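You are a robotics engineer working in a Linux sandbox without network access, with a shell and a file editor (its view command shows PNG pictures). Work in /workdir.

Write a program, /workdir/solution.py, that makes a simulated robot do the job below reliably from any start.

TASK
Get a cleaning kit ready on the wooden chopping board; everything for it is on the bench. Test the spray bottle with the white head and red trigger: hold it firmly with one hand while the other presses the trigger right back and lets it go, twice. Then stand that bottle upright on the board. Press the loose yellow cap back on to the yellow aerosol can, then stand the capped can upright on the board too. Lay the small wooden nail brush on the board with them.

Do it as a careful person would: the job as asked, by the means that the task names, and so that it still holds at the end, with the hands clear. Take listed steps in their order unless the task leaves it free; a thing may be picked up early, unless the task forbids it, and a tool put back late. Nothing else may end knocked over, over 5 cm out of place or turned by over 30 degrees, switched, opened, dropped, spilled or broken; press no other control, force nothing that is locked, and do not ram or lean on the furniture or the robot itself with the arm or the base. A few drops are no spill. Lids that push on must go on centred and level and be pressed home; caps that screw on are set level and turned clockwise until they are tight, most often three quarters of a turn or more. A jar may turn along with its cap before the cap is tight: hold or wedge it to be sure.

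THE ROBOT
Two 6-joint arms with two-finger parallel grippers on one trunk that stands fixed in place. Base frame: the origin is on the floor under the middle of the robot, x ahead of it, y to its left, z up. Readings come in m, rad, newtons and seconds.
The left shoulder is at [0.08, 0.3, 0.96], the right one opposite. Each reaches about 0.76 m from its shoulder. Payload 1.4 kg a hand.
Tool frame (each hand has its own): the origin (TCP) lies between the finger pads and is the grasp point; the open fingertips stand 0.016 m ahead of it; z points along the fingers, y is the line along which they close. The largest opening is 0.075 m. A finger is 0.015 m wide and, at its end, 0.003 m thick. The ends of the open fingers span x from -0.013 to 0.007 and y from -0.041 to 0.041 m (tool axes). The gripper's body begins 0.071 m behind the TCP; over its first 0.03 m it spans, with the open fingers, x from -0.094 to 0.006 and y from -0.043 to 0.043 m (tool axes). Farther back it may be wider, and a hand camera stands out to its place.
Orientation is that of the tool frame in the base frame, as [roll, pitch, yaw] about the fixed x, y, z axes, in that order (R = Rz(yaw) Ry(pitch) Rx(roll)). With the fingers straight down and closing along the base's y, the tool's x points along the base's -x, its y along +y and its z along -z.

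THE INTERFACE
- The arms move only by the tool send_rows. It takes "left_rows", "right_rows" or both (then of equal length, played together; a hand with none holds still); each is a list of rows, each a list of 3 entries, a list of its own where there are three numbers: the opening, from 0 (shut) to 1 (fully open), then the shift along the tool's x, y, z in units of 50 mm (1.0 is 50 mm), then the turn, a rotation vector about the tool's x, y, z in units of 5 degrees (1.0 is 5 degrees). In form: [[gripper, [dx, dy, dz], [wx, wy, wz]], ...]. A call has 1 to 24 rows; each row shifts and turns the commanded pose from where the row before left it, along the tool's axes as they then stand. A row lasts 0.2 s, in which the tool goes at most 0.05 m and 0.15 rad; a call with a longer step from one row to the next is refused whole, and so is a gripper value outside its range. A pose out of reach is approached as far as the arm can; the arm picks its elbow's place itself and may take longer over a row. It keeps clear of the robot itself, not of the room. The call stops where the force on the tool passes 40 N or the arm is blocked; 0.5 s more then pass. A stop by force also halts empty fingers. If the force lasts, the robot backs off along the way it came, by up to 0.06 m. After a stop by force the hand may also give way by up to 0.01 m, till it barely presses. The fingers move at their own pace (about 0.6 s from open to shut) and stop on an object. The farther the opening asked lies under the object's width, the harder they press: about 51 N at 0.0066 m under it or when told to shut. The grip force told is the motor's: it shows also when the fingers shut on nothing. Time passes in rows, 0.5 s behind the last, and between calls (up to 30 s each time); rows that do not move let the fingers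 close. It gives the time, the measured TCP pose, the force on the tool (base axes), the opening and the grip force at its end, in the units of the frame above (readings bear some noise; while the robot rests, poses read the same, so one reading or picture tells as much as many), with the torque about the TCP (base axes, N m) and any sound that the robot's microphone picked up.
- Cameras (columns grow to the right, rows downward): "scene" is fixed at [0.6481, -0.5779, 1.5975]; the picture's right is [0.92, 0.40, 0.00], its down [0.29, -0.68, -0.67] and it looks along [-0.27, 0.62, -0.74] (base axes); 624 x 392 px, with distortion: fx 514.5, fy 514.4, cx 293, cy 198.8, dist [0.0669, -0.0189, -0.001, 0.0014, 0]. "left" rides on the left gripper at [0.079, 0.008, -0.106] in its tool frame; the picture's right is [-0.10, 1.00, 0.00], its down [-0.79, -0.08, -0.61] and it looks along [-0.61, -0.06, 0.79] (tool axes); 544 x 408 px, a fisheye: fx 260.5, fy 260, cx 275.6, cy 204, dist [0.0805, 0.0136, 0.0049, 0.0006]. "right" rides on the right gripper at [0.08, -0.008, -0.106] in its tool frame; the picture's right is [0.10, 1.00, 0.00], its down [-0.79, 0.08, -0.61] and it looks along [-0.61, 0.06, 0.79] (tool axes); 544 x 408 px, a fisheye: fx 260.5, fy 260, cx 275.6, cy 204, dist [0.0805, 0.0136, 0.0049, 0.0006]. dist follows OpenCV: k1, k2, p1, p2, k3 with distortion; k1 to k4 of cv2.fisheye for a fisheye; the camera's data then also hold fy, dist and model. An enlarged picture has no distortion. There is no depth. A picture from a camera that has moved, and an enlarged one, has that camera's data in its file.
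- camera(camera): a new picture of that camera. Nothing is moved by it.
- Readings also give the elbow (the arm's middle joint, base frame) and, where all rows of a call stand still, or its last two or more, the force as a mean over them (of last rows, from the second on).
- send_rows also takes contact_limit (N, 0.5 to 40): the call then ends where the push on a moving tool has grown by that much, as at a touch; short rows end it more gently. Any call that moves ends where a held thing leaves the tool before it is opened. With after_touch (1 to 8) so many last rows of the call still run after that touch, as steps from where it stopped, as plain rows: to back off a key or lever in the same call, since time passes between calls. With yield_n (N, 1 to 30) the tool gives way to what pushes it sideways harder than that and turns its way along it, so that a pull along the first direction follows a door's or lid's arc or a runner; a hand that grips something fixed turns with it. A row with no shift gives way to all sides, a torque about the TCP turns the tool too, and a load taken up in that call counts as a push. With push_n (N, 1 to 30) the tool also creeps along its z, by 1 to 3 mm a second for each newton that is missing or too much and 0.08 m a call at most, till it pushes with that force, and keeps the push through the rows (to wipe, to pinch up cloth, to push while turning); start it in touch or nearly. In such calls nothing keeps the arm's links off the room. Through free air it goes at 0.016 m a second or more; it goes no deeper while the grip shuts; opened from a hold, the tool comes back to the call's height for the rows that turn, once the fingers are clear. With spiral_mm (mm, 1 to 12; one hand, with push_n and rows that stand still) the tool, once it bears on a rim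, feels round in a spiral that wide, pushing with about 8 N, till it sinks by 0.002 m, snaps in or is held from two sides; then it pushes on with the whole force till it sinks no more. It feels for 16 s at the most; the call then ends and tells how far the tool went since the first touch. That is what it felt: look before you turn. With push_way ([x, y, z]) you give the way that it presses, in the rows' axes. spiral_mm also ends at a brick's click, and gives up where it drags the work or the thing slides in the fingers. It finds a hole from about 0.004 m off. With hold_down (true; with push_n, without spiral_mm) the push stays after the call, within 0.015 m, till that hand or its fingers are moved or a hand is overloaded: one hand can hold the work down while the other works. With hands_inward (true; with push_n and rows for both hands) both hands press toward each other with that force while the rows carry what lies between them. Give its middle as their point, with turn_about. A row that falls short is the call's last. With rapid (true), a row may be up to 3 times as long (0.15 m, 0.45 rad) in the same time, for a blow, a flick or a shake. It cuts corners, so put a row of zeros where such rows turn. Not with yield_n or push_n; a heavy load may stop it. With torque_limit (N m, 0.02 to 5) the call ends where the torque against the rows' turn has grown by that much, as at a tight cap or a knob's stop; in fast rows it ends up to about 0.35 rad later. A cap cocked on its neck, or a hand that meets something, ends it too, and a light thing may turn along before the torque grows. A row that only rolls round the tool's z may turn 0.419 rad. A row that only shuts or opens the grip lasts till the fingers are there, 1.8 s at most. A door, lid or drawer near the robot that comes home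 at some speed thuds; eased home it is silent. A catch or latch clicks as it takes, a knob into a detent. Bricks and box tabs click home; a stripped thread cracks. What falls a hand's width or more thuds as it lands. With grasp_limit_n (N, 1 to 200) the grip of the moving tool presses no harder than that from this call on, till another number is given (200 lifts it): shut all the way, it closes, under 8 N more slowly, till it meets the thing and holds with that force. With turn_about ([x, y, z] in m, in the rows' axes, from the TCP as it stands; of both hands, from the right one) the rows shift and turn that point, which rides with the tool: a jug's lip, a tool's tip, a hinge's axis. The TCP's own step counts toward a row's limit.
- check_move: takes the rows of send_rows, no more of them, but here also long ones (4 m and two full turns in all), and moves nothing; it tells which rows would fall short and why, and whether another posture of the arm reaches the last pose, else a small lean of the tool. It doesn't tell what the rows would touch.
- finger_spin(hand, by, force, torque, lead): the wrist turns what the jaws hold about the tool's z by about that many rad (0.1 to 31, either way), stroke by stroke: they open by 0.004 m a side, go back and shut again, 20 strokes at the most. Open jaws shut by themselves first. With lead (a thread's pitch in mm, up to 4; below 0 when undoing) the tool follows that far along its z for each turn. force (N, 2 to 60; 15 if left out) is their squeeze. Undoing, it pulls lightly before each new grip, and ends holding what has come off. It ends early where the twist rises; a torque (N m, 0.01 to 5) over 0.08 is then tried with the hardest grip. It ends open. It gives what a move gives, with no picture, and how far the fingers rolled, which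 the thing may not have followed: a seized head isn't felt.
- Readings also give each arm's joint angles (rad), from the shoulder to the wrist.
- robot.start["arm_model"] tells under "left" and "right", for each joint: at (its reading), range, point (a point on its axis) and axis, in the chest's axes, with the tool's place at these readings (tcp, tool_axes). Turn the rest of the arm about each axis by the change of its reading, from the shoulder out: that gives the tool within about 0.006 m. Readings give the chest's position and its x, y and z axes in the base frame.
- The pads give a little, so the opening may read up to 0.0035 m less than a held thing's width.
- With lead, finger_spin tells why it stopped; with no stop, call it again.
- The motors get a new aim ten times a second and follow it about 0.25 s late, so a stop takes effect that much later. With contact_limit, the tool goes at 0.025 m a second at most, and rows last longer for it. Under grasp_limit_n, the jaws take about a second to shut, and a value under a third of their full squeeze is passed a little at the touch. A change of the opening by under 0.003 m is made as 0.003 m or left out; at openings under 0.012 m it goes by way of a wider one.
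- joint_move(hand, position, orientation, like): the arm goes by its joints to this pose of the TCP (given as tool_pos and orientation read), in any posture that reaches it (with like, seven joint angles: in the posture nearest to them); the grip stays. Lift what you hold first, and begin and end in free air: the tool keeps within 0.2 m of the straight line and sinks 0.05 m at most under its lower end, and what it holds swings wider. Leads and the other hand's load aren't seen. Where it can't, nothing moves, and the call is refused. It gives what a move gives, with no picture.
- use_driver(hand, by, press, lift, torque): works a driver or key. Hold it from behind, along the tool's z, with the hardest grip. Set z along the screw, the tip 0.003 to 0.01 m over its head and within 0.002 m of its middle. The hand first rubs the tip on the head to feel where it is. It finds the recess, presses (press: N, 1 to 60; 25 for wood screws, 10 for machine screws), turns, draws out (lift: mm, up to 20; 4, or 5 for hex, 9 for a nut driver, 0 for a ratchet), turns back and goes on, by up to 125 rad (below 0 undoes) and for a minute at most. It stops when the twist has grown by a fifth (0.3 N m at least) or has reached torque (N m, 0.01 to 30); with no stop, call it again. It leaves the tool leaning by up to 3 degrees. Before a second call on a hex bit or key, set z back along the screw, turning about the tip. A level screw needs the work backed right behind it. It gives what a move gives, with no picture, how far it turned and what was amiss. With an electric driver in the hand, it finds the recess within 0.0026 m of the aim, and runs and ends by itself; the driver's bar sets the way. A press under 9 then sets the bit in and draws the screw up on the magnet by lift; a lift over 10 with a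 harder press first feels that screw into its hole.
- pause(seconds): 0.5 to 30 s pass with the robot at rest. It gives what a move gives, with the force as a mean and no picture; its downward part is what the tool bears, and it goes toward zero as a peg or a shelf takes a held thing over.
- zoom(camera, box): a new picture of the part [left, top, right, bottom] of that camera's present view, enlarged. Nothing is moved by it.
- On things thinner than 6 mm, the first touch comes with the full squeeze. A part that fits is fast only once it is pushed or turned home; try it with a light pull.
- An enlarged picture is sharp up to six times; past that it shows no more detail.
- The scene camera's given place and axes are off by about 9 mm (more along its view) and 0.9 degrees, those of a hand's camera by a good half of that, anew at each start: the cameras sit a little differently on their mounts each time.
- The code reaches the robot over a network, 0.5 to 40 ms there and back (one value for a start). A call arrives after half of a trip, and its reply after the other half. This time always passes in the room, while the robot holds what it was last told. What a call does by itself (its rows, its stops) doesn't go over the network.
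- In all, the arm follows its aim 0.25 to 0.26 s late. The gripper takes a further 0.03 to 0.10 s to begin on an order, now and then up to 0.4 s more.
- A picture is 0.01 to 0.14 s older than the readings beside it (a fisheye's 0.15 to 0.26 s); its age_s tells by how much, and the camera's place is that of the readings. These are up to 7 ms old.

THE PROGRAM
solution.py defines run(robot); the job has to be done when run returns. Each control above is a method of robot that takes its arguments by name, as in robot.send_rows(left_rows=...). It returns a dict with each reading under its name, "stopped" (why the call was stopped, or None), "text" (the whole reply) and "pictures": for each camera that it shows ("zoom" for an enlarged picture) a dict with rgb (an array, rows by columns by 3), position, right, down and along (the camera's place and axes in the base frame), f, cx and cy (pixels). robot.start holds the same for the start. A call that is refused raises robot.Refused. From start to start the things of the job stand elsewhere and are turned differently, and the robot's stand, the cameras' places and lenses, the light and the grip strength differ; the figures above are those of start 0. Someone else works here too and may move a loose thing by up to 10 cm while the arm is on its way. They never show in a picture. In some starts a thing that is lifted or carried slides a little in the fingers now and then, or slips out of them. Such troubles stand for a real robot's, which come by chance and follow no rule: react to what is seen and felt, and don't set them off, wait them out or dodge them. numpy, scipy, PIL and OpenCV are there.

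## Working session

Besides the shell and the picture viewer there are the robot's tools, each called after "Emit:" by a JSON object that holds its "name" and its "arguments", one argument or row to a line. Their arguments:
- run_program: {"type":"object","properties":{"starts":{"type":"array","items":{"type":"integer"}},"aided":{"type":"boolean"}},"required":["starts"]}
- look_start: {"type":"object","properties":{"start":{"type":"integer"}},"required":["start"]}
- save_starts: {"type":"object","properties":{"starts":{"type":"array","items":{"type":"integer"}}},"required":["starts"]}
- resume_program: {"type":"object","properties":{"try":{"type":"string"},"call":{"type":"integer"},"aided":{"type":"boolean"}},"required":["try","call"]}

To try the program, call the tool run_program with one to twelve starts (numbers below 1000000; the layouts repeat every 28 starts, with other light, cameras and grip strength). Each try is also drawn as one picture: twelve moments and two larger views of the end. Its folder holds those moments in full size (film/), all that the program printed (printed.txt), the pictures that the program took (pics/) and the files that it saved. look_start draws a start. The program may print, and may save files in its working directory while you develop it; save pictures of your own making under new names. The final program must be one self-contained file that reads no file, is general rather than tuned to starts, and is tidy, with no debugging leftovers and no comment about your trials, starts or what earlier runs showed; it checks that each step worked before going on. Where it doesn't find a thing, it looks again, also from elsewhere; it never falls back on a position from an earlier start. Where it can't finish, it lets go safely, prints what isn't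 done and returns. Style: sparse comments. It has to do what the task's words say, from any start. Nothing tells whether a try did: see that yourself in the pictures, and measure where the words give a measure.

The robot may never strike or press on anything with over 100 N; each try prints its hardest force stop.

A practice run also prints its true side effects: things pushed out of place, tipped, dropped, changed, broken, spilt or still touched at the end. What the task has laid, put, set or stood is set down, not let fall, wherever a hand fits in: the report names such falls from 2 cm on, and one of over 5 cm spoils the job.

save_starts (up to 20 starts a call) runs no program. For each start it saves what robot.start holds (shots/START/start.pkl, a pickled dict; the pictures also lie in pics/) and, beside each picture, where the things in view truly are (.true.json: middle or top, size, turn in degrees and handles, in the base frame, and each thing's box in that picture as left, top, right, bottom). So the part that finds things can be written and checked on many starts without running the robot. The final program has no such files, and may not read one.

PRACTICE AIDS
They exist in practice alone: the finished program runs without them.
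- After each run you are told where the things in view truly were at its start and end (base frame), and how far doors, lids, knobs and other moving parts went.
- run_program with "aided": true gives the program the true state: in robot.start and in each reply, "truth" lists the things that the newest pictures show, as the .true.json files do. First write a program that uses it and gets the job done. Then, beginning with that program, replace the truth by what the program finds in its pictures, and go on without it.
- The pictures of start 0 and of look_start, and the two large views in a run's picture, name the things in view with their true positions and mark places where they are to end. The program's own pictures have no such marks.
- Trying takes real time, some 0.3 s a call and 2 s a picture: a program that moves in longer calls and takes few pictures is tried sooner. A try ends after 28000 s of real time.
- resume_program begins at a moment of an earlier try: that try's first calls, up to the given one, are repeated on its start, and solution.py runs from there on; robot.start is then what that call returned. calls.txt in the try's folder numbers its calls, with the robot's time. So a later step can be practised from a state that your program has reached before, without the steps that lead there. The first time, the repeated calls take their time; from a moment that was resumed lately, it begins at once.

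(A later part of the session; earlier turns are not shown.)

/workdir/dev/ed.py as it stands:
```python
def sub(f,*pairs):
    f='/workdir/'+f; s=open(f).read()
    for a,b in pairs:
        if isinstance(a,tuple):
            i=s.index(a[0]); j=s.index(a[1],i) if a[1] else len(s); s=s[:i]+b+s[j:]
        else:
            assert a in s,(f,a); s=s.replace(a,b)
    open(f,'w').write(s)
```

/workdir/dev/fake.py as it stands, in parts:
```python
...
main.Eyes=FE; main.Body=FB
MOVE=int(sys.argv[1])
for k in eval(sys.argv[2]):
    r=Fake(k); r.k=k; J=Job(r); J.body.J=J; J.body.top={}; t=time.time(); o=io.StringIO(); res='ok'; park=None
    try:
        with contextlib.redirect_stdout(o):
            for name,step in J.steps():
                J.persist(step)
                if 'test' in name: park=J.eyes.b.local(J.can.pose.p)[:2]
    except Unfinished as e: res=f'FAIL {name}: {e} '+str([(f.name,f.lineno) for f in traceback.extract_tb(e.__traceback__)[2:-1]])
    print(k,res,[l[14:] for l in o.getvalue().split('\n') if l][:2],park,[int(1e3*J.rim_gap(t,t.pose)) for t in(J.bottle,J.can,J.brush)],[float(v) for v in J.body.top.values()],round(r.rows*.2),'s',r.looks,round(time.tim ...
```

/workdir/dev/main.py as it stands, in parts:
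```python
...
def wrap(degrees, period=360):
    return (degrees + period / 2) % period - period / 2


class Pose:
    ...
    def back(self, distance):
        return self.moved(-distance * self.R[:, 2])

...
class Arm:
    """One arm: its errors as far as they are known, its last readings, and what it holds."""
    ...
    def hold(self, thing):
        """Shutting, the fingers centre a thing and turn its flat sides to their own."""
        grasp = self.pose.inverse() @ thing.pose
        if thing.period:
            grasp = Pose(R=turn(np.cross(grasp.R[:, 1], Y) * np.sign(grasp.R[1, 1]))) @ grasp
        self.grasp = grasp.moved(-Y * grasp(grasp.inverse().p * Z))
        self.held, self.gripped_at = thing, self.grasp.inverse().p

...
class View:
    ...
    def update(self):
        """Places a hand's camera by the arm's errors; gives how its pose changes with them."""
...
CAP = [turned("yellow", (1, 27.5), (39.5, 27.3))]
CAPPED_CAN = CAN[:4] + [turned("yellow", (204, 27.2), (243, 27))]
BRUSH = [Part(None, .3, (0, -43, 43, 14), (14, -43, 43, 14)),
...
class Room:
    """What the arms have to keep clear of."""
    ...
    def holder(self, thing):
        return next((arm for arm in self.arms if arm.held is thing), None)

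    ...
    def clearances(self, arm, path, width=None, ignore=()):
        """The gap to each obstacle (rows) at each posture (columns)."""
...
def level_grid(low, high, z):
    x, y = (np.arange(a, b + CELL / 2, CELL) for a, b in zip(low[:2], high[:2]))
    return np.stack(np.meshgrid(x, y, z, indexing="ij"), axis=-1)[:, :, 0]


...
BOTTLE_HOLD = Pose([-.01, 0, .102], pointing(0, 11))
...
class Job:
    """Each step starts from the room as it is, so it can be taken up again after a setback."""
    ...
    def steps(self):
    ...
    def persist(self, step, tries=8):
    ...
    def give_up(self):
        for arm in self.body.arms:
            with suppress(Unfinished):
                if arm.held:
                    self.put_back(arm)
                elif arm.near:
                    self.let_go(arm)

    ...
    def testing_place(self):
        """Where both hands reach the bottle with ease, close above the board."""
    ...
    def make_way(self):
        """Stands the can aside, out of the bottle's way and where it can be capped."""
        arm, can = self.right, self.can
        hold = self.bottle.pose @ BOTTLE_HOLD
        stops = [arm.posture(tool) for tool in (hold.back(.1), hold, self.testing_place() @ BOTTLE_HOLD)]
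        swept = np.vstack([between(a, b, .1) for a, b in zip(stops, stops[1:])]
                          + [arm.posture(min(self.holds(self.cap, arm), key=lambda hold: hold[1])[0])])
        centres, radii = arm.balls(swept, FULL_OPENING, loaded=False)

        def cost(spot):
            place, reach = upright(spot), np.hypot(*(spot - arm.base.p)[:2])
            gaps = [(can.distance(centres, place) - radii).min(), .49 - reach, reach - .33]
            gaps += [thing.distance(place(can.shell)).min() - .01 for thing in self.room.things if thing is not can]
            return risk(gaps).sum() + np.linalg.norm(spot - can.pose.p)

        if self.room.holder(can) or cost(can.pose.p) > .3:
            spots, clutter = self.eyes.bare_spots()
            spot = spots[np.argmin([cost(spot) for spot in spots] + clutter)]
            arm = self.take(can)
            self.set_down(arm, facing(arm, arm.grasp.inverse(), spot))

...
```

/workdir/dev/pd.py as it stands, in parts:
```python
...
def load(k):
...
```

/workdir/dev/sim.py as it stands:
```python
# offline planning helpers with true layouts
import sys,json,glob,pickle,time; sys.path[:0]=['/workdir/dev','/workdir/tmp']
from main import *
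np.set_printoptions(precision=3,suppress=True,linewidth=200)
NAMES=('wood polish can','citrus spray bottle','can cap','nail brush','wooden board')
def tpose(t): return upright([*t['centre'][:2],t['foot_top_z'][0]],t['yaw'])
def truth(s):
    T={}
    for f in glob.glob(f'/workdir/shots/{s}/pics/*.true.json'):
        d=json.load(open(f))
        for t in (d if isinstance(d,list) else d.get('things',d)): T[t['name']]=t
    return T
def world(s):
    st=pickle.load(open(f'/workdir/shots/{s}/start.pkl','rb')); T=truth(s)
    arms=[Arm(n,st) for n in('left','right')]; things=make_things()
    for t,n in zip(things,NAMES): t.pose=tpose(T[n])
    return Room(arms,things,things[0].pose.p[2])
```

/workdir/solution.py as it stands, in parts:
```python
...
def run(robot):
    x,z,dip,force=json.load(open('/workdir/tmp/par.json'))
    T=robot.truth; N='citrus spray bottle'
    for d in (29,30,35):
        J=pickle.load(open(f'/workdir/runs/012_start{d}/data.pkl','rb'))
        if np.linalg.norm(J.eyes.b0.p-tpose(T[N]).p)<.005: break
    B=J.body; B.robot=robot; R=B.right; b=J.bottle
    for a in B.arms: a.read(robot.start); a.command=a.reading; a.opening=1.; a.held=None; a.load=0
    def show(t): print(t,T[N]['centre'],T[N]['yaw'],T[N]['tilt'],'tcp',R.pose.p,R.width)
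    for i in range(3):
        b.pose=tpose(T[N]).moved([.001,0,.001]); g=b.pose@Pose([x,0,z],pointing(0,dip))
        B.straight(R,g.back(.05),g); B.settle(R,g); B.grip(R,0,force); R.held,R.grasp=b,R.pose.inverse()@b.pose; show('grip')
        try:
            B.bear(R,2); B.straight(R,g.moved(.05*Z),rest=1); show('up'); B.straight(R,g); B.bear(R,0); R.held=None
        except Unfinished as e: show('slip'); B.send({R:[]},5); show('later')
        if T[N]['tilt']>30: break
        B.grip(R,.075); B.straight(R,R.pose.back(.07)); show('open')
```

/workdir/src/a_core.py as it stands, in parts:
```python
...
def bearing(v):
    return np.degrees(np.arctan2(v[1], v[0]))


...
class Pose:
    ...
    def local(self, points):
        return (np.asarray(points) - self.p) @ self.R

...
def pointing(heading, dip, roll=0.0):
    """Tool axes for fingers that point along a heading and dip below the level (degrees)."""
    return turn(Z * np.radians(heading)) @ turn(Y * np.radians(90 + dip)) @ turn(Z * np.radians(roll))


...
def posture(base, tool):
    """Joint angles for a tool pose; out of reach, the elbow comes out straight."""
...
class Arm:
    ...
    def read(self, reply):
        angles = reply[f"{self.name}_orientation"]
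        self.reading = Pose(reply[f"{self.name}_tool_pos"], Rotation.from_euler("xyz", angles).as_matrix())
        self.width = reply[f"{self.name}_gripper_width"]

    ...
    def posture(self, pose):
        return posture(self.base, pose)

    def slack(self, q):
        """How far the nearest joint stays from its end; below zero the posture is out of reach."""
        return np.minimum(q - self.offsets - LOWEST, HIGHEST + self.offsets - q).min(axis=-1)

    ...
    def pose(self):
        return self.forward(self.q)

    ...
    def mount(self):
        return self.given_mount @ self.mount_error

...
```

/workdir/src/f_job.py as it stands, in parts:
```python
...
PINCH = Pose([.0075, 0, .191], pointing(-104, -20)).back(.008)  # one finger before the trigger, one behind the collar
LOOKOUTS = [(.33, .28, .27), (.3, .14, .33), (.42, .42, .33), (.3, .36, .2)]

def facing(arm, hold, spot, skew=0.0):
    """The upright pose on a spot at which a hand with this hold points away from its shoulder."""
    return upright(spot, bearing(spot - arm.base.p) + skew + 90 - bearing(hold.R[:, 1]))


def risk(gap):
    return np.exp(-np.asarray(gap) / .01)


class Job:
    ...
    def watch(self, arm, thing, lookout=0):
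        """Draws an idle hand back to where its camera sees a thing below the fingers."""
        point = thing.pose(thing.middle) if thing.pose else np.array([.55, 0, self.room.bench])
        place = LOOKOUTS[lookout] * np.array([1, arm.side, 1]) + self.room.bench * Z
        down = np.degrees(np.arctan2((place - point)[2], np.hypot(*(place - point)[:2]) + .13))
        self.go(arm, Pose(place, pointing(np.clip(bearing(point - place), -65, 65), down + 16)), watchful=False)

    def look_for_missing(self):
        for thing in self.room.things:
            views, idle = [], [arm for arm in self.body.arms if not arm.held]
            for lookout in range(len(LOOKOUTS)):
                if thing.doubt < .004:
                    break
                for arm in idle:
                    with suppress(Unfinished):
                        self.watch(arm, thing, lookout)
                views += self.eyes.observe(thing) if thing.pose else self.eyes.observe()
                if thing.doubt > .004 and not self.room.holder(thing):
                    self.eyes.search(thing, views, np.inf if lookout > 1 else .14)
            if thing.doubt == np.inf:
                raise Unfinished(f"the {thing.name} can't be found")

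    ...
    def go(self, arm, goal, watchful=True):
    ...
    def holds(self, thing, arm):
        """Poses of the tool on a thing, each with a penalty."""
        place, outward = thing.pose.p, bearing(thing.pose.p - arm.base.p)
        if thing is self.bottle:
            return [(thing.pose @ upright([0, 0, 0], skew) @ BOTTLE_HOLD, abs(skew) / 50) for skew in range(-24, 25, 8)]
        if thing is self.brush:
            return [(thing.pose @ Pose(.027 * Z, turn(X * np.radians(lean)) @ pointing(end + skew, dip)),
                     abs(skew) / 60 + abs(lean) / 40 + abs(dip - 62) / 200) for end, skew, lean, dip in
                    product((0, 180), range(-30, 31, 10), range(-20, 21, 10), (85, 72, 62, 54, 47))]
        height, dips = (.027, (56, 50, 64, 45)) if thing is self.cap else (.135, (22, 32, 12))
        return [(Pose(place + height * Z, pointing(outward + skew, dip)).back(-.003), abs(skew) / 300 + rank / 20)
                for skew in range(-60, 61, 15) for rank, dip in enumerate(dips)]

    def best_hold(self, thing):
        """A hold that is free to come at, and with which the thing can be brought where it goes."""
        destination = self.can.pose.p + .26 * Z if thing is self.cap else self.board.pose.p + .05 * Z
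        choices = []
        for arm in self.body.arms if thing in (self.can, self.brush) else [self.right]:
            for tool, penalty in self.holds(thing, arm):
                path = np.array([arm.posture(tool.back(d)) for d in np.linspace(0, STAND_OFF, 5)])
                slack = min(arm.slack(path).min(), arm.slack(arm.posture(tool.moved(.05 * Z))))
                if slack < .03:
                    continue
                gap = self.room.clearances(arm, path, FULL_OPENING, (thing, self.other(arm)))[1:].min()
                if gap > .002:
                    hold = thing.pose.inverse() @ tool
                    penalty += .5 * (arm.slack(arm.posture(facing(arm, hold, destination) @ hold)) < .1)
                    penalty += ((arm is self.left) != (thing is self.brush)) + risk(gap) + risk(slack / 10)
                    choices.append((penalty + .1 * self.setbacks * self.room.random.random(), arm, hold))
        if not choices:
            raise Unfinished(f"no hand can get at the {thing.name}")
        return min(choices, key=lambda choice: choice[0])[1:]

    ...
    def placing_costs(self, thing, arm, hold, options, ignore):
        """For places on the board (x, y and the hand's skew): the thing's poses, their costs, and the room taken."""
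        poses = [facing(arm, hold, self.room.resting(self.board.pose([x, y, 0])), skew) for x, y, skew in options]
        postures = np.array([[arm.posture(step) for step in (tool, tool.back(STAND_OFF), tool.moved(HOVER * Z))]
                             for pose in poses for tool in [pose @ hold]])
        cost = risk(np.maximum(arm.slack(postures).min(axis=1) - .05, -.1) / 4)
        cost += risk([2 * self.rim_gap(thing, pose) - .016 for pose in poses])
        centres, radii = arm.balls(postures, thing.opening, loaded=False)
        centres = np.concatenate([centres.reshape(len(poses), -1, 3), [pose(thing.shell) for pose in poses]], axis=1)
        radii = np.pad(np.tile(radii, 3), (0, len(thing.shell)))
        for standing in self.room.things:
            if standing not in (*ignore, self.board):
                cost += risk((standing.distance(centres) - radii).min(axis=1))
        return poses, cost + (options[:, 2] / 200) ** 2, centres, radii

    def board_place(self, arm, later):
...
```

View /workdir/start0/pics/000_scene.png

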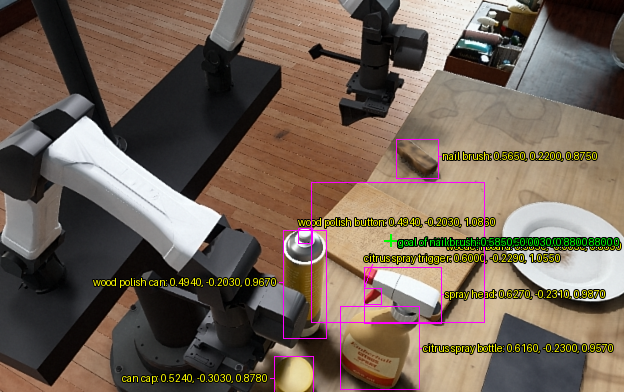

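```bash
cd /workdir && cat > tmp/lo.py <<'E'
from sim import *
st=pickle.load(open('/workdir/shots/0/start.pkl','rb')); a=Arm('left',st); print(a.base.p, a.mount.p, a.mount.R)
bench=.86
for place in [(.33,.28,.27),(.3,.14,.33),(.42,.42,.33),(.3,.36,.2),(.36,.25,.27),(.38,.25,.27),(.38,.22,.27),(.34,.2,.27),(.36,.28,.2),(.4,.3,.25)]:
    print(place)
    p=np.array(place)+[0,0,bench]
    for point in [(.5,-.2,.96),(.58,0,.88),(.58,.1,.88),(.5,-.4,.96),(.57,.3,.88)]:
        point=np.array(point)
        down=np.degrees(np.arctan2((p-point)[2],np.hypot(*(p-point)[:2])+.13))
        h=np.clip(bearing(point-p),-65,65)
        q=a.posture(Pose(p,pointing(h,down+16)))
        print('   ',point,round(h),round(down+16),q,round(a.slack(q),2))
E
dev/py tmp/lo.py
```

```text
[0.06 0.3  0.96] [ 0.079  0.009 -0.106] [[-0.097 -0.788 -0.608]
 [ 0.995 -0.078 -0.059]
 [-0.001 -0.611  0.791]]
(0.33, 0.28, 0.27)
    [ 0.5  -0.2   0.96] -65 31 [ 0.383 -0.075  1.462  1.666 -1.029  1.467] -0.14
    [0.58 0.   0.88] -48 42 [ 0.232 -0.231  1.532  1.359 -0.708  0.893] 0.17
    [0.58 0.1  0.88] -36 46 [ 0.143 -0.293  1.573  1.249 -0.506  0.604] 0.28
    [ 0.5  -0.4   0.96] -65 28 [ 0.412 -0.076  1.492  1.679 -1.089  1.519] -0.15
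    [0.57 0.3  0.88] 5 50 [-0.131 -0.318  1.577  1.195  0.137 -0.165] 0.33
(0.3, 0.14, 0.33)
    [ 0.5  -0.2   0.96] -60 40 [-0.374 -0.218  1.309  1.291 -0.495  0.464] 0.24
    [0.58 0.   0.88] -27 51 [-0.628 -0.083  1.09   1.46   0.103 -0.128] 0.07
    [0.58 0.1  0.88] -8 53 [-0.709  0.013  0.959  1.602  0.33  -0.47 ] -0.07
    [ 0.5  -0.4   0.96] -65 34 [-0.292 -0.261  1.398  1.227 -0.666  0.56 ] 0.3
    [0.57 0.3  0.88] 31 51 [-0.828  0.429  0.324  2.223  0.665 -1.306] -0.69
(0.42, 0.42, 0.33)
    [ 0.5  -0.2   0.96] -65 33 [ 0.624  0.731  0.24   2.452 -0.969  1.907] -0.92
    [0.58 0.   0.88] -65 44 [ 0.554  0.685  0.24   2.337 -0.793  1.74 ] -0.81
    [0.58 0.1  0.88] -63 48 [ 0.525  0.667  0.24   2.289 -0.724  1.653] -0.76
    [ 0.5  -0.4   0.96] -65 30 [ 0.643  0.749  0.24   2.5   -1.019  1.973] -0.97
    [0.57 0.3  0.88] -39 60 [ 0.427  0.598  0.24   2.047 -0.464  1.041] -0.52
(0.3, 0.36, 0.2)
    [ 0.5  -0.2   0.96] -65 24 [ 0.779  0.116  1.677  1.999 -1.038  2.294] -0.47
    [0.58 0.   0.88] -52 33 [ 0.727 -0.133  1.785  1.589 -0.99   1.69 ] -0.06
    [0.58 0.1  0.88] -43 35 [ 0.7   -0.271  1.879  1.364 -0.943  1.362] 0.17
    [ 0.5  -0.4   0.96] -65 22 [ 0.79   0.131  1.685  2.029 -1.052  2.345] -0.5
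    [0.57 0.3  0.88] -13 40 [ 0.516 -0.581  2.089  0.907 -0.54   0.525] 0.62
(0.36, 0.25, 0.27)
    [ 0.5  -0.2   0.96] -65 32 [ 0.223 -0.069  1.464  1.417 -0.98   1.18 ] 0.11
    [0.58 0.   0.88] -49 44 [ 0.065 -0.147  1.464  1.266 -0.602  0.737] 0.26
    [0.58 0.1  0.88] -34 48 [-0.027 -0.184  1.485  1.196 -0.368  0.447] 0.33
    [ 0.5  -0.4   0.96] -65 28 [ 0.253 -0.087  1.514  1.384 -1.05   1.195] 0.15
    [0.57 0.3  0.88] 13 52 [-0.273 -0.137  1.418  1.259  0.304 -0.412] 0.27
(0.38, 0.25, 0.27)
    [ 0.5  -0.2   0.96] -65 32 [ 0.205 -0.002  1.401  1.391 -0.972  1.153] 0.14
    [0.58 0.   0.88] -51 45 [ 0.064 -0.046  1.363  1.304 -0.617  0.791] 0.23
    [0.58 0.1  0.88] -37 49 [-0.021 -0.084  1.388  1.229 -0.39   0.499] 0.3
    [ 0.5  -0.4   0.96] -65 28 [ 0.234 -0.023  1.457  1.348 -1.043  1.161] 0.18
    [0.57 0.3  0.88] 15 53 [-0.25  -0.039  1.317  1.288  0.293 -0.42 ] 0.24
(0.38, 0.22, 0.27)
    [ 0.5  -0.2   0.96] -65 33 [ 0.091 -0.054  1.462  1.249 -0.914  0.984] 0.28
    [0.58 0.   0.88] -48 46 [-0.072 -0.074  1.397  1.214 -0.496  0.603] 0.32
    [0.58 0.1  0.88] -31 51 [-0.166 -0.088  1.393  1.183 -0.235  0.295] 0.35
    [ 0.5  -0.4   0.96] -65 29 [ 0.122 -0.086  1.533  1.179 -0.988  0.974] 0.35
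    [0.57 0.3  0.88] 23 53 [-0.385  0.034  1.234  1.377  0.443 -0.67 ] 0.15
(0.34, 0.2, 0.27)
    [ 0.5  -0.2   0.96] -65 33 [ 0.019 -0.223  1.615  1.19  -0.876  0.886] 0.34
    [0.58 0.   0.88] -40 45 [-0.21  -0.269  1.58   1.114 -0.333  0.359] 0.42
    [0.58 0.1  0.88] -23 49 [-0.325 -0.257  1.553  1.126 -0.046  0.052] 0.4
    [ 0.5  -0.4   0.96] -65 29 [ 0.055 -0.258  1.684  1.12  -0.95   0.876] 0.41
    [0.57 0.3  0.88] 23 49 [-0.55  -0.083  1.361  1.405  0.564 -0.825] 0.13
(0.36, 0.28, 0.2)
    [ 0.5  -0.2   0.96] -65 25 [ 0.386 -0.059  1.788  1.305 -1.131  1.452] 0.23
    [0.58 0.   0.88] -52 36 [ 0.269 -0.232  1.873  1.017 -0.838  0.955] 0.51
    [0.58 0.1  0.88] -39 39 [ 0.192 -0.332  1.948  0.865 -0.635  0.653] 0.66
    [ 0.5  -0.4   0.96] -65 23 [ 0.401 -0.054  1.803  1.31  -1.169  1.48 ] 0.22
    [0.57 0.3  0.88] 5 44 [-0.134 -0.409  1.993  0.765  0.164 -0.16 ] 0.76
(0.4, 0.3, 0.25)
    [ 0.5  -0.2   0.96] -65 29 [ 0.37   0.159  1.318  1.546 -1.057  1.435] -0.02
    [0.58 0.   0.88] -59 42 [ 0.271  0.116  1.278  1.457 -0.805  1.177] 0.07
    [0.58 0.1  0.88] -48 46 [ 0.215  0.033  1.357  1.305 -0.649  0.9  ] 0.22
    [ 0.5  -0.4   0.96] -65 26 [ 0.39   0.156  1.349  1.543 -1.112  1.466] -0.01
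    [0.57 0.3  0.88] 0 53 [ 0.    -0.061  1.439  1.126  0.     0.   ] 0.4
```

```bash
cd /workdir && cat > tmp/e.py <<'E'
from ed import sub
sub('src/f_job.py',
("LOOKOUTS = [(.33, .28, .27), (.3, .14, .33), (.42, .42, .33), (.3, .36, .2)]","LOOKOUTS = [(.34, .23, .27), (.32, .13, .3), (.39, .36, .27), (.3, .3, .18)]"),
(("        place = LOOKOUTS[lookout]","    def look_for_missing"),
"""        for lower in np.arange(0, .13, .02):
            place = LOOKOUTS[lookout] * np.array([1, arm.side, 1]) + (self.room.bench - lower) * Z
            down = np.degrees(np.arctan2((place - point)[2], np.hypot(*(place - point)[:2]) + .13))
            tool = Pose(place, pointing(np.clip(bearing(point - place), -65, 65), down + 16))
            if arm.slack(arm.posture(tool)) > .08:
                break
        self.go(arm, tool, watchful=False)

"""))
E
dev/py tmp/e.py; time dev/fk 0 | cut -c1-330
```

```text
0 ok [] [-0.108 -0.217] [27, 18, 22] [0.07, 0.05, 0.25, 0.05] 184 s 45 9
1 ok ['the left arm finds no free way.'] [-0.1   -0.217] [22, 23, 24] [0.07, 0.04, 0.25, 0.11] 200 s 52 14
2 ok [] [-0.07 -0.21] [25, 18, 30] [0.07, 0.05, 0.25, 0.09] 189 s 47 9
3 ok [] [-0.104 -0.187] [22, 20, 25] [0.09, 0.05, 0.25, 0.09] 188 s 47 11
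4 ok [] [-0.1   -0.223] [23, 26, 26] [0.04, 0.05, 0.25, 0.04] 185 s 45 9
5 ok [] [-0.108 -0.215] [24, 23, 16] [0.06, 0.05, 0.25, 0.11] 196 s 51 9
6 ok [] [-0.107 -0.217] [24, 24, 28] [0.07, 0.05, 0.26, 0.0] 191 s 46 8
7 ok [] [-0.104 -0.198] [22, 26, 27] [0.07, 0.04, 0.25, 0.05] 181 s 44 8
8 ok [] [-0.109 -0.221] [21, 25, 27] [0.11, 0.04, 0.26, 0.05] 186 s 45 9
9 ok [] [-0.102 -0.218] [20, 24, 25] [0.08, 0.05, 0.26, 0.0] 184 s 44 9
10 ok [] [-0.098 -0.22 ] [18, 23, 29] [0.07, 0.05, 0.26, 0.0] 180 s 43 8
11 FAIL lay the nail brush on the board: the left arm finds no free way [('<lambda>', 1071), ('put_on_board', 1300), ('set_down', 1224)] ['the left arm finds no free way.', 'the left arm finds no free way.'] [-0.105 -0.222] [23, 22, -82] [0.07, 0.05, 0.27, 0.0] 185 s 52 31
12 ok [] [-0.103 -0.226] [26, 22, 28] [0.05, 0.05, 0.25, 0.05] 183 s 41 8
13 FAIL press the cap on to the can: the right arm finds no free way [('cap_can', 1370), ('seat_cap', 1386)] ['the right arm finds no free way.', 'the right arm finds no free way.'] [-0.102 -0.188] [21, -431, -103] [0.08, 0.05, 0.0] 105 s 24 5
14 ok [] [-0.096 -0.221] [20, 23, 19] [0.08, 0.05, 0.26, 0.05] 184 s 44 9
15 ok [] [-0.103  0.133] [39, 18, 18] [0.04, 0.08, 0.25, 0.0] 186 s 45 9
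16 ok [] [-0.076 -0.207] [24, 21, 20] [0.09, 0.05, 0.25, 0.11] 194 s 49 10
17 ok [] [-0.103 -0.219] [17, 25, 17] [0.05, 0.05, 0.26, 0.0] 187 s 46 9
18 ok [] [-0.103 -0.194] [23, 22, 22] [0.07, 0.05, 0.25, 0.04] 178 s 43 8
19 ok [] [-0.103 -0.216] [22, 27, 30] [0.06, 0.06, 0.26, 0.0] 188 s 44 9
20 ok [] [-0.095 -0.22 ] [24, 23, 29] [0.09, 0.05, 0.25, 0.14] 196 s 47 10
21 ok [] [-0.108 -0.208] [20, 24, 24] [0.06, 0.05, 0.26, 0.08] 190 s 48 8
22 ok [] [-0.094 -0.223] [23, 23, 25] [0.04, 0.04, 0.25, 0.04] 185 s 44 9
23 ok [] [-0.106 -0.216] [17, 24, 22] [0.08, 0.05, 0.26, 0.0] 184 s 44 10
24 ok [] [-0.102 -0.215] [22, 28, 24] [0.08, 0.05, 0.26, 0.04] 185 s 43 9
25 ok [] [-0.106 -0.229] [18, 22, 24] [0.05, 0.05, 0.26, 0.04] 187 s 44 9
26 FAIL press the cap on to the can: the right arm finds no free way [('cap_can', 1370), ('seat_cap', 1386)] ['the right arm finds no free way.', 'the right arm finds no free way.'] [-0.107 -0.204] [17, -351, -113] [0.05, 0.05, 0.0] 101 s 22 6
27 FAIL lay the nail brush on the board: the left arm finds no free way [('<lambda>', 1071), ('put_on_board', 1300), ('set_down', 1224)] ['the left arm finds no free way.', 'the left arm finds no free way.'] [-0.087 -0.217] [24, 26, -84] [0.08, 0.05, 0.25, 0.0] 185 s 51 28
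real	2m28.874s
user	4m32.089s
sys	0m1.759s
```

```bash
cd /workdir && cat >> dev/fake.py <<'E'
E
python - <<'E'
s=open('/workdir/dev/fake.py').read()
s=s.replace("MOVE=int(sys.argv[1])","""MOVE=int(sys.argv[1])
_r=Room.route
def route(s,arm,goal,*a,**k):
    p=_r(s,arm,goal,*a,**k)
    if p is None and len(sys.argv)>3:
        q=arm.posture(goal); print('  noway',arm.name,arm.held and arm.held.name,'from',arm.pose.p,'to',goal.p,'dip',round(np.degrees(np.arcsin(-goal.R[2,2]))),q,round(arm.slack(q),3),'\\n    ',s.clearances(arm,np.array([arm.q,q])).T.round(3).tolist(),[t.pose.p[:2].round(3).tolist() for t in s.things],s.bench,file=sys.stderr)
    return p
Room.route=route""")
open('/workdir/dev/fake.py','w').write(s)
E
export OMP_NUM_THREADS=1; (dev/py dev/fake.py 0 '[13,26,1]' v 2>&1 | awk '!s[$0]++' | cut -c1-330) ; dev/py dev/fake.py 0 '[11,27]' v 2>&1 | cut -c1-330 | head -24
```

```text
  noway right cap from [ 0.563 -0.247  0.926] to [ 0.548 -0.358  1.146] dip 56 [-0.119  0.741  0.24   1.573 -0.001 -0.   ] -0.21 
     [[0.033, 0.029, 0.312, 0.543, 0.258, 0.415, 0.265], [0.086, -0.001, 0.433, 0.698, 0.424, 0.457, 0.224]] [[0.549, -0.358], [0.586, 0.174], [0.564, -0.247], [0.603, 0.38], [0.548, 0.178]] 0.869
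     [[0.033, 0.029, 0.312, 0.543, 0.258, 0.414, 0.265], [0.086, -0.001, 0.433, 0.698, 0.424, 0.457, 0.224]] [[0.549, -0.358], [0.586, 0.174], [0.564, -0.247], [0.603, 0.38], [0.548, 0.178]] 0.869
  noway right cap from [ 0.56  -0.19   0.919] to [ 0.548 -0.317  1.139] dip 56 [-0.036  0.745  0.24   1.568  0.001  0.   ] -0.21 
     [[0.033, 0.039, 0.149, 0.453, 0.167, 0.377, 0.27], [0.093, -0.002, 0.296, 0.624, 0.361, 0.441, 0.226]] [[0.549, -0.317], [0.615, 0.065], [0.561, -0.19], [0.542, 0.349], [0.581, 0.143]] 0.862
  noway left nail brush from [0.506 0.382 0.922] to [0.54  0.068 0.941] dip 62 [-0.484  0.832  0.831  1.027  0.214 -0.413] 0.381 
     [[0.028, 0.104, 0.07, 0.075, 0.459, 0.244], [0.047, 0.041, 0.04, 0.026, 0.264, 0.309]] [[0.5, 0.185], [0.578, 0.199], [0.505, 0.383], [0.539, 0.155]] 0.863
13 FAIL press the cap on to the can: the right arm finds no free way [('cap_can', 1370), ('seat_cap', 1386)] ['the right arm finds no free way.', 'the right arm finds no free way.'] [-0.102 -0.188] [21, -431, -103] [0.08, 0.05, 0.0] 105 s 24 5
26 FAIL press the cap on to the can: the right arm finds no free way [('cap_can', 1370), ('seat_cap', 1386)] ['the right arm finds no free way.', 'the right arm finds no free way.'] [-0.107 -0.204] [17, -351, -113] [0.05, 0.05, 0.0] 101 s 22 5
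1 ok ['the left arm finds no free way.'] [-0.1   -0.217] [22, 23, 24] [0.07, 0.04, 0.25, 0.11] 200 s 52 12
  noway left nail brush from [0.637 0.224 0.917] to [ 0.533 -0.024  0.93 ] dip 54 [-0.651  0.918  0.76   0.902  0.284 -0.42 ] 0.31 
     [[0.031, 0.056, 0.034, 0.022, 0.388, 0.339], [0.047, 0.051, 0.048, 0.026, 0.176, 0.344]] [[0.485, 0.12], [0.565, 0.115], [0.64, 0.22], [0.537, 0.049]] 0.856
  noway left nail brush from [0.637 0.224 0.917] to [ 0.531 -0.029  0.93 ] dip 54 [-0.66   0.931  0.735  0.914  0.286 -0.423] 0.285 
     [[0.031, 0.056, 0.034, 0.022, 0.39, 0.339], [0.047, 0.056, 0.053, 0.026, 0.172, 0.346]] [[0.485, 0.12], [0.565, 0.115], [0.64, 0.22], [0.537, 0.049]] 0.856
  noway left nail brush from [0.637 0.224 0.917] to [ 0.538 -0.022  0.93 ] dip 54 [-0.63   0.9    0.798  0.853  0.209 -0.302] 0.348 
     [[0.031, 0.056, 0.034, 0.022, 0.388, 0.339], [0.047, 0.046, 0.044, 0.026, 0.188, 0.34]] [[0.485, 0.12], [0.565, 0.115], [0.64, 0.22], [0.537, 0.049]] 0.856
  noway left nail brush from [0.637 0.224 0.917] to [ 0.534 -0.025  0.93 ] dip 54 [-0.646  0.912  0.772  0.881  0.251 -0.367] 0.322 
     [[0.031, 0.056, 0.034, 0.022, 0.39, 0.339], [0.047, 0.051, 0.049, 0.026, 0.18, 0.343]] [[0.485, 0.12], [0.565, 0.115], [0.64, 0.22], [0.537, 0.049]] 0.856
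  noway left nail brush from [0.637 0.224 0.917] to [ 0.531 -0.025  0.93 ] dip 54 [-0.659  0.923  0.749  0.916  0.303 -0.451] 0.299 
     [[0.031, 0.056, 0.034, 0.022, 0.388, 0.339], [0.047, 0.054, 0.049, 0.026, 0.172, 0.346]] [[0.485, 0.12], [0.565, 0.115], [0.64, 0.22], [0.537, 0.049]] 0.856
  noway left nail brush from [0.637 0.224 0.917] to [ 0.53  -0.027  0.93 ] dip 54 [-0.659  0.917  0.76   0.904  0.289 -0.429] 0.31 
     [[0.031, 0.056, 0.034, 0.022, 0.39, 0.339], [0.047, 0.054, 0.051, 0.026, 0.173, 0.345]] [[0.485, 0.12], [0.565, 0.115], [0.64, 0.22], [0.537, 0.049]] 0.856
  noway left nail brush from [0.637 0.224 0.917] to [ 0.531 -0.026  0.93 ] dip 54 [-0.66   0.934  0.729  0.926  0.304 -0.454] 0.279 
     [[0.031, 0.056, 0.034, 0.022, 0.388, 0.339], [0.047, 0.055, 0.05, 0.026, 0.171, 0.347]] [[0.485, 0.12], [0.565, 0.115], [0.64, 0.22], [0.537, 0.049]] 0.856
  noway left nail brush from [0.637 0.224 0.917] to [ 0.541 -0.022  0.93 ] dip 54 [-0.631  0.935  0.731  0.891  0.23  -0.334] 0.281 
     [[0.031, 0.056, 0.034, 0.022, 0.39, 0.339], [0.047, 0.047, 0.044, 0.026, 0.189, 0.345]] [[0.485, 0.12], [0.565, 0.115], [0.64, 0.22], [0.537, 0.049]] 0.856
  noway left nail brush from [0.588 0.22  0.909] to [ 0.457 -0.042  0.926] dip 62 [-0.749  0.795  0.954  0.967  0.24  -0.483] 0.504 
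     [[0.03, 0.038, 0.038, 0.04, 0.366, 0.308], [0.047, 0.06, 0.044, 0.026, 0.121, 0.305]] [[0.441, 0.111], [0.514, 0.086], [0.591, 0.221], [0.473, 0.036]] 0.851
  noway left nail brush from [0.588 0.22  0.909] to [ 0.456 -0.038  0.926] dip 62 [-0.744  0.773  0.992  0.951  0.239 -0.481] 0.542 
     [[0.03, 0.038, 0.038, 0.04, 0.368, 0.308], [0.047, 0.058, 0.039, 0.026, 0.126, 0.301]] [[0.441, 0.111], [0.514, 0.086], [0.591, 0.221], [0.473, 0.036]] 0.851
  noway left nail brush from [0.588 0.22  0.909] to [ 0.456 -0.037  0.926] dip 62 [-0.735  0.754  1.027  0.913  0.195 -0.383] 0.577 
     [[0.03, 0.038, 0.038, 0.04, 0.366, 0.308], [0.047, 0.054, 0.039, 0.026, 0.13, 0.294]] [[0.441, 0.111], [0.514, 0.086], [0.591, 0.221], [0.473, 0.036]] 0.851
  noway left nail brush from [0.588 0.22  0.909] to [ 0.465 -0.039  0.926] dip 62 [-0.73   0.812  0.924  0.97   0.221 -0.44 ] 0.474 
     [[0.03, 0.038, 0.038, 0.04, 0.368, 0.308], [0.047, 0.053, 0.039, 0.026, 0.131, 0.306]] [[0.441, 0.111], [0.514, 0.086], [0.591, 0.221], [0.473, 0.036]] 0.851
```

```bash
cd /workdir && cat > tmp/e.py <<'E'
from ed import sub
sub('src/f_job.py',
("(56, 50, 64, 45)","(56, 50, 64, 45, 41)"),
("                    penalty += .5 * (arm.slack(arm.posture(facing(arm, hold, destination) @ hold)) < .1)\n",
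 "                    penalty += min(risk(arm.slack(arm.posture(facing(arm, hold, destination) @ hold)) / 10), 2)\n"),
("        return poses, cost + (options[:, 2] / 200) ** 2, centres, radii\n",
 "        cost += [4 * pose.gap(thing.pose)[0] ** 2 for pose in poses] + (options[:, 2] / 200) ** 2\n        return poses, cost, centres, radii\n"))
E
dev/py tmp/e.py; time dev/fk 0 | cut -c1-230
```

```text
0 ok [] [-0.108 -0.217] [25, 20, 21] [0.07, 0.05, 0.25, 0.0] 183 s 45 9
1 ok [] [-0.1   -0.217] [22, 20, 26] [0.07, 0.05, 0.25, 0.05] 186 s 45 8
2 ok [] [-0.07 -0.21] [21, 19, 20] [0.06, 0.05, 0.25, 0.0] 186 s 47 8
3 ok [] [-0.104 -0.187] [20, 19, 30] [0.09, 0.04, 0.25, 0.05] 179 s 43 8
4 ok [] [-0.1   -0.223] [21, 22, 23] [0.05, 0.05, 0.25, 0.04] 185 s 45 7
5 ok [] [-0.108 -0.215] [18, 22, 31] [0.05, 0.05, 0.26, 0.04] 187 s 46 8
6 ok [] [-0.107 -0.218] [25, 20, 26] [0.09, 0.05, 0.26, 0.0] 190 s 46 8
7 ok [] [-0.104 -0.198] [24, 21, 25] [0.07, 0.04, 0.25, 0.05] 183 s 45 8
8 ok [] [-0.109 -0.221] [20, 21, 28] [0.11, 0.04, 0.26, 0.05] 185 s 44 8
9 ok [] [-0.102 -0.218] [26, 15, 20] [0.08, 0.05, 0.25, 0.05] 183 s 44 8
10 ok [] [-0.098 -0.22 ] [22, 21, 27] [0.07, 0.05, 0.25, 0.0] 181 s 43 7
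11 ok [] [-0.105 -0.222] [23, 17, 17] [0.07, 0.05, 0.26, 0.0] 185 s 45 9
12 ok [] [-0.103 -0.226] [28, 18, 24] [0.06, 0.05, 0.26, 0.0] 182 s 42 8
13 ok [] [-0.102 -0.188] [18, 18, 39] [0.08, 0.04, 0.26, 0.05] 186 s 45 7
14 ok [] [-0.096 -0.221] [24, 17, 25] [0.08, 0.05, 0.25, 0.0] 184 s 47 9
15 ok [] [-0.103  0.133] [29, 16, 18] [0.04, 0.05, 0.25, 0.04] 186 s 45 9
16 ok [] [-0.076 -0.207] [17, 22, 28] [0.09, 0.05, 0.25, 0.05] 184 s 43 10
17 ok [] [-0.103 -0.219] [26, 17, 18] [0.05, 0.05, 0.27, 0.0] 187 s 45 8
18 ok [] [-0.103 -0.194] [23, 16, 21] [0.07, 0.05, 0.25, 0.04] 180 s 44 8
19 ok [] [-0.103 -0.216] [22, 19, 30] [0.06, 0.06, 0.26, 0.0] 187 s 44 8
20 ok [] [-0.095 -0.22 ] [26, 16, 19] [0.08, 0.05, 0.25, 0.05] 182 s 43 8
21 ok [] [-0.108 -0.208] [22, 20, 22] [0.06, 0.05, 0.26, 0.05] 188 s 47 8
22 ok [] [-0.094 -0.223] [23, 20, 25] [0.05, 0.04, 0.25, 0.05] 184 s 44 7
23 ok [] [-0.106 -0.216] [25, 17, 18] [0.08, 0.05, 0.26, 0.05] 178 s 43 8
24 ok [] [-0.102 -0.215] [22, 22, 14] [0.08, 0.05, 0.26, 0.04] 185 s 43 8
25 ok [] [-0.106 -0.229] [26, 14, 20] [0.05, 0.05, 0.26, 0.0] 186 s 45 8
26 ok [] [-0.108 -0.204] [23, 17, 25] [0.05, 0.05, 0.27, 0.05] 186 s 44 8
27 ok [] [-0.087 -0.217] [22, 21, 22] [0.08, 0.05, 0.25, 0.05] 188 s 44 8
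real	1m53.120s
user	3m38.680s
sys	0m0.994s
```

```bash
cd /workdir && cat > tmp/l.py <<'E'
from sim import *
for k in range(28):
    T=truth(k); P=[tpose(T[n]) for n in NAMES]; b=P[1]
    print(k,b.p[:2],round(b.yaw),'| can',b.local(P[0].p)[:2],'cap',b.local(P[2].p)[:2],'brush',b.local(P[3].p)[:2],round(P[3].yaw),'board',b.local(P[4].p)[:2],round(P[4].yaw-b.yaw))
T=truth(15); b=tpose(T[NAMES[1]])
for n,t in T.items(): print(n,b.local(t['centre']) if 'centre' in t else t,t.get('size'))
E
dev/py tmp/l.py
```

```text
0 [ 0.616 -0.23 ] -5 | can [-0.124  0.016] cap [-0.085 -0.081] brush [-0.09   0.444] 149 board [-0.051  0.223] 171
1 [ 0.587 -0.136] 3 | can [-0.059  0.074] cap [-0.086 -0.079] brush [-0.056  0.523] 163 board [-0.033  0.293] 87
2 [ 0.554 -0.168] -7 | can [-0.133  0.059] cap [-0.086 -0.081] brush [0.018 0.409] -26 board [-0.038  0.256] 180
3 [ 0.636 -0.142] 5 | can [-0.105  0.015] cap [-0.085 -0.081] brush [-0.019  0.428] 166 board [-0.062  0.226] -102
4 [ 0.579 -0.135] 0 | can [-0.101  0.031] cap [-0.086 -0.08 ] brush [-0.045  0.53 ] 6 board [-0.028  0.25 ] -90
5 [ 0.587 -0.114] 5 | can [-0.125  0.044] cap [-0.086 -0.08 ] brush [0.013 0.5  ] -70 board [-0.05   0.259] 68
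6 [ 0.617 -0.156] -3 | can [-0.13   0.074] cap [-0.086 -0.08 ] brush [-0.098  0.539] -49 board [-0.054  0.298] -110
7 [ 0.633 -0.179] 0 | can [-0.127  0.011] cap [-0.086 -0.08 ] brush [0.001 0.462] -55 board [-0.027  0.25 ] -90
8 [ 0.614 -0.146] 1 | can [-0.054  0.08 ] cap [-0.085 -0.081] brush [-0.043  0.482] 3 board [-0.039  0.281] -84
9 [ 0.575 -0.144] 4 | can [-0.094  0.031] cap [-0.087 -0.079] brush [-0.098  0.43 ] 165 board [-0.036  0.216] -89
10 [ 0.552 -0.226] -4 | can [-0.122  0.018] cap [-0.087 -0.079] brush [-0.103  0.476] 165 board [-0.024  0.25 ] -90
11 [ 0.559 -0.234] -4 | can [-0.124  0.034] cap [-0.087 -0.08 ] brush [0.045 0.464] 3 board [-0.042  0.281] -77
12 [ 0.544 -0.08 ] 2 | can [-0.127  0.018] cap [-0.087 -0.08 ] brush [0.024 0.468] 157 board [-0.057  0.245] -117
13 [ 0.641 -0.165] 3 | can [-0.119  0.071] cap [-0.085 -0.081] brush [-0.009  0.546] -39 board [-0.075  0.347] -88
14 [ 0.541 -0.186] 1 | can [-0.107  0.008] cap [-0.086 -0.081] brush [-0.098  0.505] -5 board [-0.046  0.291] -65
15 [ 0.525 -0.16 ] -3 | can [-0.1    0.019] cap [-0.087 -0.079] brush [-0.057  0.553] -143 board [-0.056  0.349] 0
16 [ 0.551 -0.13 ] 1 | can [-0.11   0.066] cap [-0.086 -0.08 ] brush [-0.002  0.425] -16 board [-0.024  0.25 ] -90
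17 [ 0.62  -0.085] 3 | can [-0.099  0.067] cap [-0.086 -0.08 ] brush [-0.035  0.47 ] -47 board [-0.047  0.265] 4
18 [ 0.635 -0.195] -1 | can [-0.114  0.005] cap [-0.086 -0.081] brush [-0.037  0.511] -28 board [-0.011  0.222] 88
19 [ 0.604 -0.098] 2 | can [-0.113  0.02 ] cap [-0.087 -0.08 ] brush [-0.053  0.513] -41 board [-0.051  0.27 ] 86
20 [ 0.569 -0.176] -4 | can [-0.096  0.012] cap [-0.086 -0.081] brush [-0.096  0.492] 56 board [-0.059  0.214] 84
21 [ 0.608 -0.131] 5 | can [-0.126  0.087] cap [-0.086 -0.08 ] brush [-0.046  0.471] -47 board [-0.06   0.272] -182
22 [ 0.565 -0.19 ] -3 | can [-0.091  0.072] cap [-0.087 -0.08 ] brush [-0.056  0.566] -4 board [-0.025  0.25 ] -90
23 [ 0.611 -0.121] 1 | can [-0.113  0.011] cap [-0.086 -0.081] brush [-0.112  0.426] 19 board [-0.034  0.216] -79
24 [ 0.619 -0.109] 3 | can [-0.133 -0.001] cap [-0.086 -0.08 ] brush [-0.066  0.532] -88 board [-0.056  0.219] -175
25 [ 0.637 -0.083] -6 | can [-0.113  0.019] cap [-0.086 -0.079] brush [-0.114  0.462] -132 board [-0.046  0.235] -87
26 [ 0.634 -0.103] 6 | can [-0.127  0.052] cap [-0.086 -0.08 ] brush [-0.044  0.459] -136 board [-0.027  0.25 ] -90
27 [ 0.541 -0.237] -4 | can [-0.106  0.07 ] cap [-0.087 -0.08 ] brush [0.014 0.458] -166 board [-0.087  0.268] 91
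citrus spray bottle [0.    0.    0.099] [0.09, 0.054, 0.2]
citrus spray trigger [-0.016  0.     0.197] None
board {'name': 'board', 'top': [0.487, 0.191, 0.874], 'size': [0.239, 0.162], 'yaw': -3.0} [0.239, 0.162]
wood polish can [-0.1    0.019  0.109] [0.056, 0.056, 0.219]
nail brush [-0.057  0.553  0.017] [0.095, 0.036, 0.034]
can cap [-0.087 -0.079  0.02 ] [0.057, 0.056, 0.04]
wooden board [-0.056  0.349  0.011] [0.26, 0.18, 0.022]
wood polish button [-0.1    0.019  0.228] None
bench left drawer [ 0.04   0.475 -0.125] None
wooden spoon [-0.019 -0.4    0.007] [0.239, 0.048, 0.015]
spray head [0.012 0.001 0.129] [0.086, 0.032, 0.224]
bench middle drawer [ 0.038  0.025 -0.125] None
bench right drawer [ 0.034 -0.425 -0.125] None
```

```bash
cd /workdir && df -h . | tail -1; du -sh runs data shots; ls runs/012_start28 runs/012_start28/pics | head -30; cat dev/sol_stub.py; head -20 runs/012_start28/calls.txt; cat runs/012_start28/printed.txt
```

```text
/dev/vda        252G  3.5G   78G   5% /
1.5G	runs
443M	data
120M	shots
runs/012_start28:
calls.txt
data.pkl
film
film.png
log.pkl
out.txt
pics
printed.txt
solution.py

runs/012_start28/pics:
000_left.json
000_left.png
000_right.json
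000_right.png
000_scene.json
000_scene.png
002_left.json
002_left.png
003_right.json
003_right.png
006_left.json
006_left.png
007_right.json
007_right.png
009_left.json
009_left.png
010_right.json
010_right.png
import sys; sys.path.insert(0,'/workdir/dev')
import main,harness,stub
main.Eyes=stub.TrueEyes
@harness.wrap
def run(robot):
    J=main.Job(robot)
    try:
        for name,step in J.steps(): print('==',name,robot.n,robot.t); step()
        print('DONE')
    finally: harness.save(J,'data.pkl')
1 2.0 s send_rows
2 2.0 s camera
3 2.0 s camera
4 5.2 s send_rows
5 5.2 s camera
6 5.2 s camera
7 7.9 s send_rows
8 8.0 s camera
9 8.0 s camera
10 10.1 s send_rows
11 10.1 s camera
12 10.2 s camera
13 13.7 s send_rows
14 13.7 s camera
15 13.7 s camera
16 17.9 s send_rows
17 17.9 s camera
18 17.9 s camera
19 20.5 s send_rows
20 20.5 s camera
EXC
n check_hold
    raise Unfinished(f"the {thing.name} slipped out of the fingers")
main.Unfinished: the nail brush slipped out of the fingers
real 508
```

```bash
cd /workdir && cat > tmp/e.py <<'E'
from ed import sub
sub('src/f_job.py',
("""        hold = self.bottle.pose @ BOTTLE_HOLD
        stops = [arm.posture(tool) for tool in (hold.back(.1), hold, self.testing_place() @ BOTTLE_HOLD)]
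""","""        tools = [place @ BOTTLE_HOLD for place in
                 (self.bottle.pose, self.testing_place(), facing(arm, BOTTLE_HOLD, self.board.pose.p))]
        stops = [arm.posture(tool) for tool in (tools[0].back(.1), *tools)]
"""))
E
dev/py tmp/e.py
cat > dev/diag.py <<'E'
# runs the real Job, logs fits against the truth, and stores a snapshot at each look
import sys,os,pickle,time,glob; sys.path[:0]=['/workdir/dev','/workdir/tmp']
import main,harness
from main import *
NAMES={'can':'wood polish can','spray bottle':'citrus spray bottle','cap':'can cap','nail brush':'nail brush','board':'wooden board'}
LISTS=('BOTTLE','CAN','CAP','CAPPED_CAN','BRUSH','BOARD')
class P(pickle.Pickler):
    def persistent_id(s,o):
        if isinstance(o,list):
            for n in LISTS:
                if o is getattr(main,n): return ('parts',n)
        if isinstance(o,Landmarks): return ('land',)
        if isinstance(o,harness.Rec): return ('robot',)
        if isinstance(o,np.ndarray):
            if id(o) in RGB and RGB[id(o)][1]==o[::50,::50].sum(): return ('rgb',RGB[id(o)][0])
            if o is S['J'].eyes.ground: return ('ground',o[0,0,2])
def load(d,name,robot=None):
    class U(pickle.Unpickler):
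        def persistent_load(s,i):
            if i[0]=='parts': return getattr(main,i[1])
            if i[0]=='land':
                if d not in LAND: LAND[d]=pickle.load(open(d+'/land.pkl','rb'))
                return LAND[d]
            if i[0]=='ground': return level_grid([.25,-.7],[.95,.7],i[1])
            if i[0]=='rgb': return np.ascontiguousarray(cv2.imread(f'{d}/pics/{i[1]}.png')[...,::-1])
            return robot
    return U(open(f'{d}/{name}','rb')).load()
RGB={}; S={}; LAND={}
def err(t,T):
    T=T.get(NAMES[t.name])
    if not T or not t.pose: return ''
    h={'can':.1093,'spray bottle':.0995,'cap':.02,'nail brush':.017,'board':.011}[t.name]
    e=(t.pose(h*Z)-T['centre'])*1e3
    return f"e[{e[0]:.0f} {e[1]:.0f} {e[2]:.0f}]"+(f" y{wrap(t.pose.yaw-T['yaw'],t.period):.0f}" if t.period else '')+(f" tilt {t.pose.tilt:.0f}/{T.get('tilt',0)}" if t.pose.tilt>.5 or T.get('tilt') else '')
def snap(**k):
    r=S['r']; P(open(f's{r.n:04d}.pkl','wb')).dump(dict(J=S['J'],T=dict(r.truth),step=S['step'],**k))
def patch(cls,name):
    def deco(f):
        old=getattr(cls,name); setattr(cls,name,lambda *a,**k:f(old,*a,**k))
    return deco
def install():
    def note(v,cam):
        RGB[id(v.rgb)]=(f"{S['r'].n:03d}_{cam}",v.rgb[::50,::50].sum()); S['views'].append(v); return v
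    @patch(Body,'look')
    def _(old,s,arm): return note(old(s,arm),arm.name)
    @patch(Body,'enlarge')
    def _(old,s,view,*a,**k):
        v=old(s,view,*a,**k); S['close'].append(v)
        if v is not view: note(v,'zoom'); S['views'].pop()
        return v
    @patch(Eyes,'track')
    def _(old,s,t,views):
        f=old(s,t,views); S['fits'][t.name]=f; return f
    @patch(Eyes,'search')
    def _(old,s,t,views,*a,**k):
        b=t.pose; r=old(s,t,views,*a,**k); print('      search',t.name,a,r,(t.pose.p-b.p if b else t.pose.p).round(3) if r else '',err(t,S['r'].truth)); return r
    @patch(Eyes,'survey')
    def _(old,s):
        S.update(views=[],close=[],fits={})
        try: old(s)
        finally: pickle.dump(s.body.landmarks,open('land.pkl','wb')); snap(views=S['views'],close=[],targets=[],before={})
        print('  bench',round(s.room.bench,4),'cloud',len(s.body.landmarks.cloud),'edge',s.edge.local(s.room.things[1].pose.p)[0].round(3) if s.room.things[1].pose else None)
    @patch(Eyes,'observe')
    def _(old,s,*ts,**k):
        S.update(views=[],close=[],fits={}); before={t.name:t.pose for t in s.room.things}; r=old(s,*ts,**k); R=S['r']
        f=sys._getframe(2); where=[]
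        while f and f.f_code.co_name not in('persist','<lambda>','go_on'): where.append(f.f_code.co_name); f=f.f_back
        line=f"  {R.n} {'<'.join(w for w in where if w!='confirm')}:"
        for t in s.room.things:
            F=S['fits'].get(t.name)
            if t in ts: line+=f" | {t.name.upper()}{'*' if s.room.holder(t) else ''} s{F.support:.2f} n{F.lines} d{t.doubt*1e3:.1f} m{np.linalg.norm(t.pose(t.middle)-before[t.name](t.middle))*1e3:.0f} {err(t,R.truth)}"
        line+='  ('+' '.join(f"{t.name[-3:]} {F.support:.2f}/{F.lines}" for t in s.room.things for F in [S['fits'].get(t.name)] if F and t not in ts)+')'
        print(line); snap(views=S['views'],close=S['close'],targets=[t.name for t in ts],before=before,fits=S['fits'],where=where); return r
def go_on(r,J,first=0):
    S.update(r=r,J=J); install(); steps=J.steps()
    for i,(name,step) in list(enumerate(steps))[first:]:
        print('==',name,r.n,r.t); S['step']=i
        try: J.persist(step)
        except (Unfinished,r.Refused) as e:
            print('GAVE UP',e); J.give_up(); return
    print('DONE',r.n,r.t)
@harness.wrap
def run(r): go_on(r,Job(r))
def resume(d,n):
    @harness.wrap
    def run(r):
        r.n=n; s=load('/workdir/runs/'+d,f's{n:04d}.pkl',r); pickle.dump(s['J'].body.landmarks,open('land.pkl','wb')); go_on(r,s['J'],s['step'])
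    return run
E
cat > dev/sol_diag.py <<'E'
import sys; sys.path.insert(0,'/workdir/dev')
from diag import run
E
cp dev/sol_diag.py solution.py; ls runs/012_start28/pics | grep zoom | head -3; ls runs/012_start28/pics | tail -3; dev/py dev/fake.py 0 '[15]'
```

```text
043_zoom.json
043_zoom.png
047_zoom.json
245_zoom.png
246_zoom.json
246_zoom.png
15 ok [] [-0.046 -0.2  ] [28, 16, 17] [0.09, 0.05, 0.25, 0.0] 191 s 46 9
```

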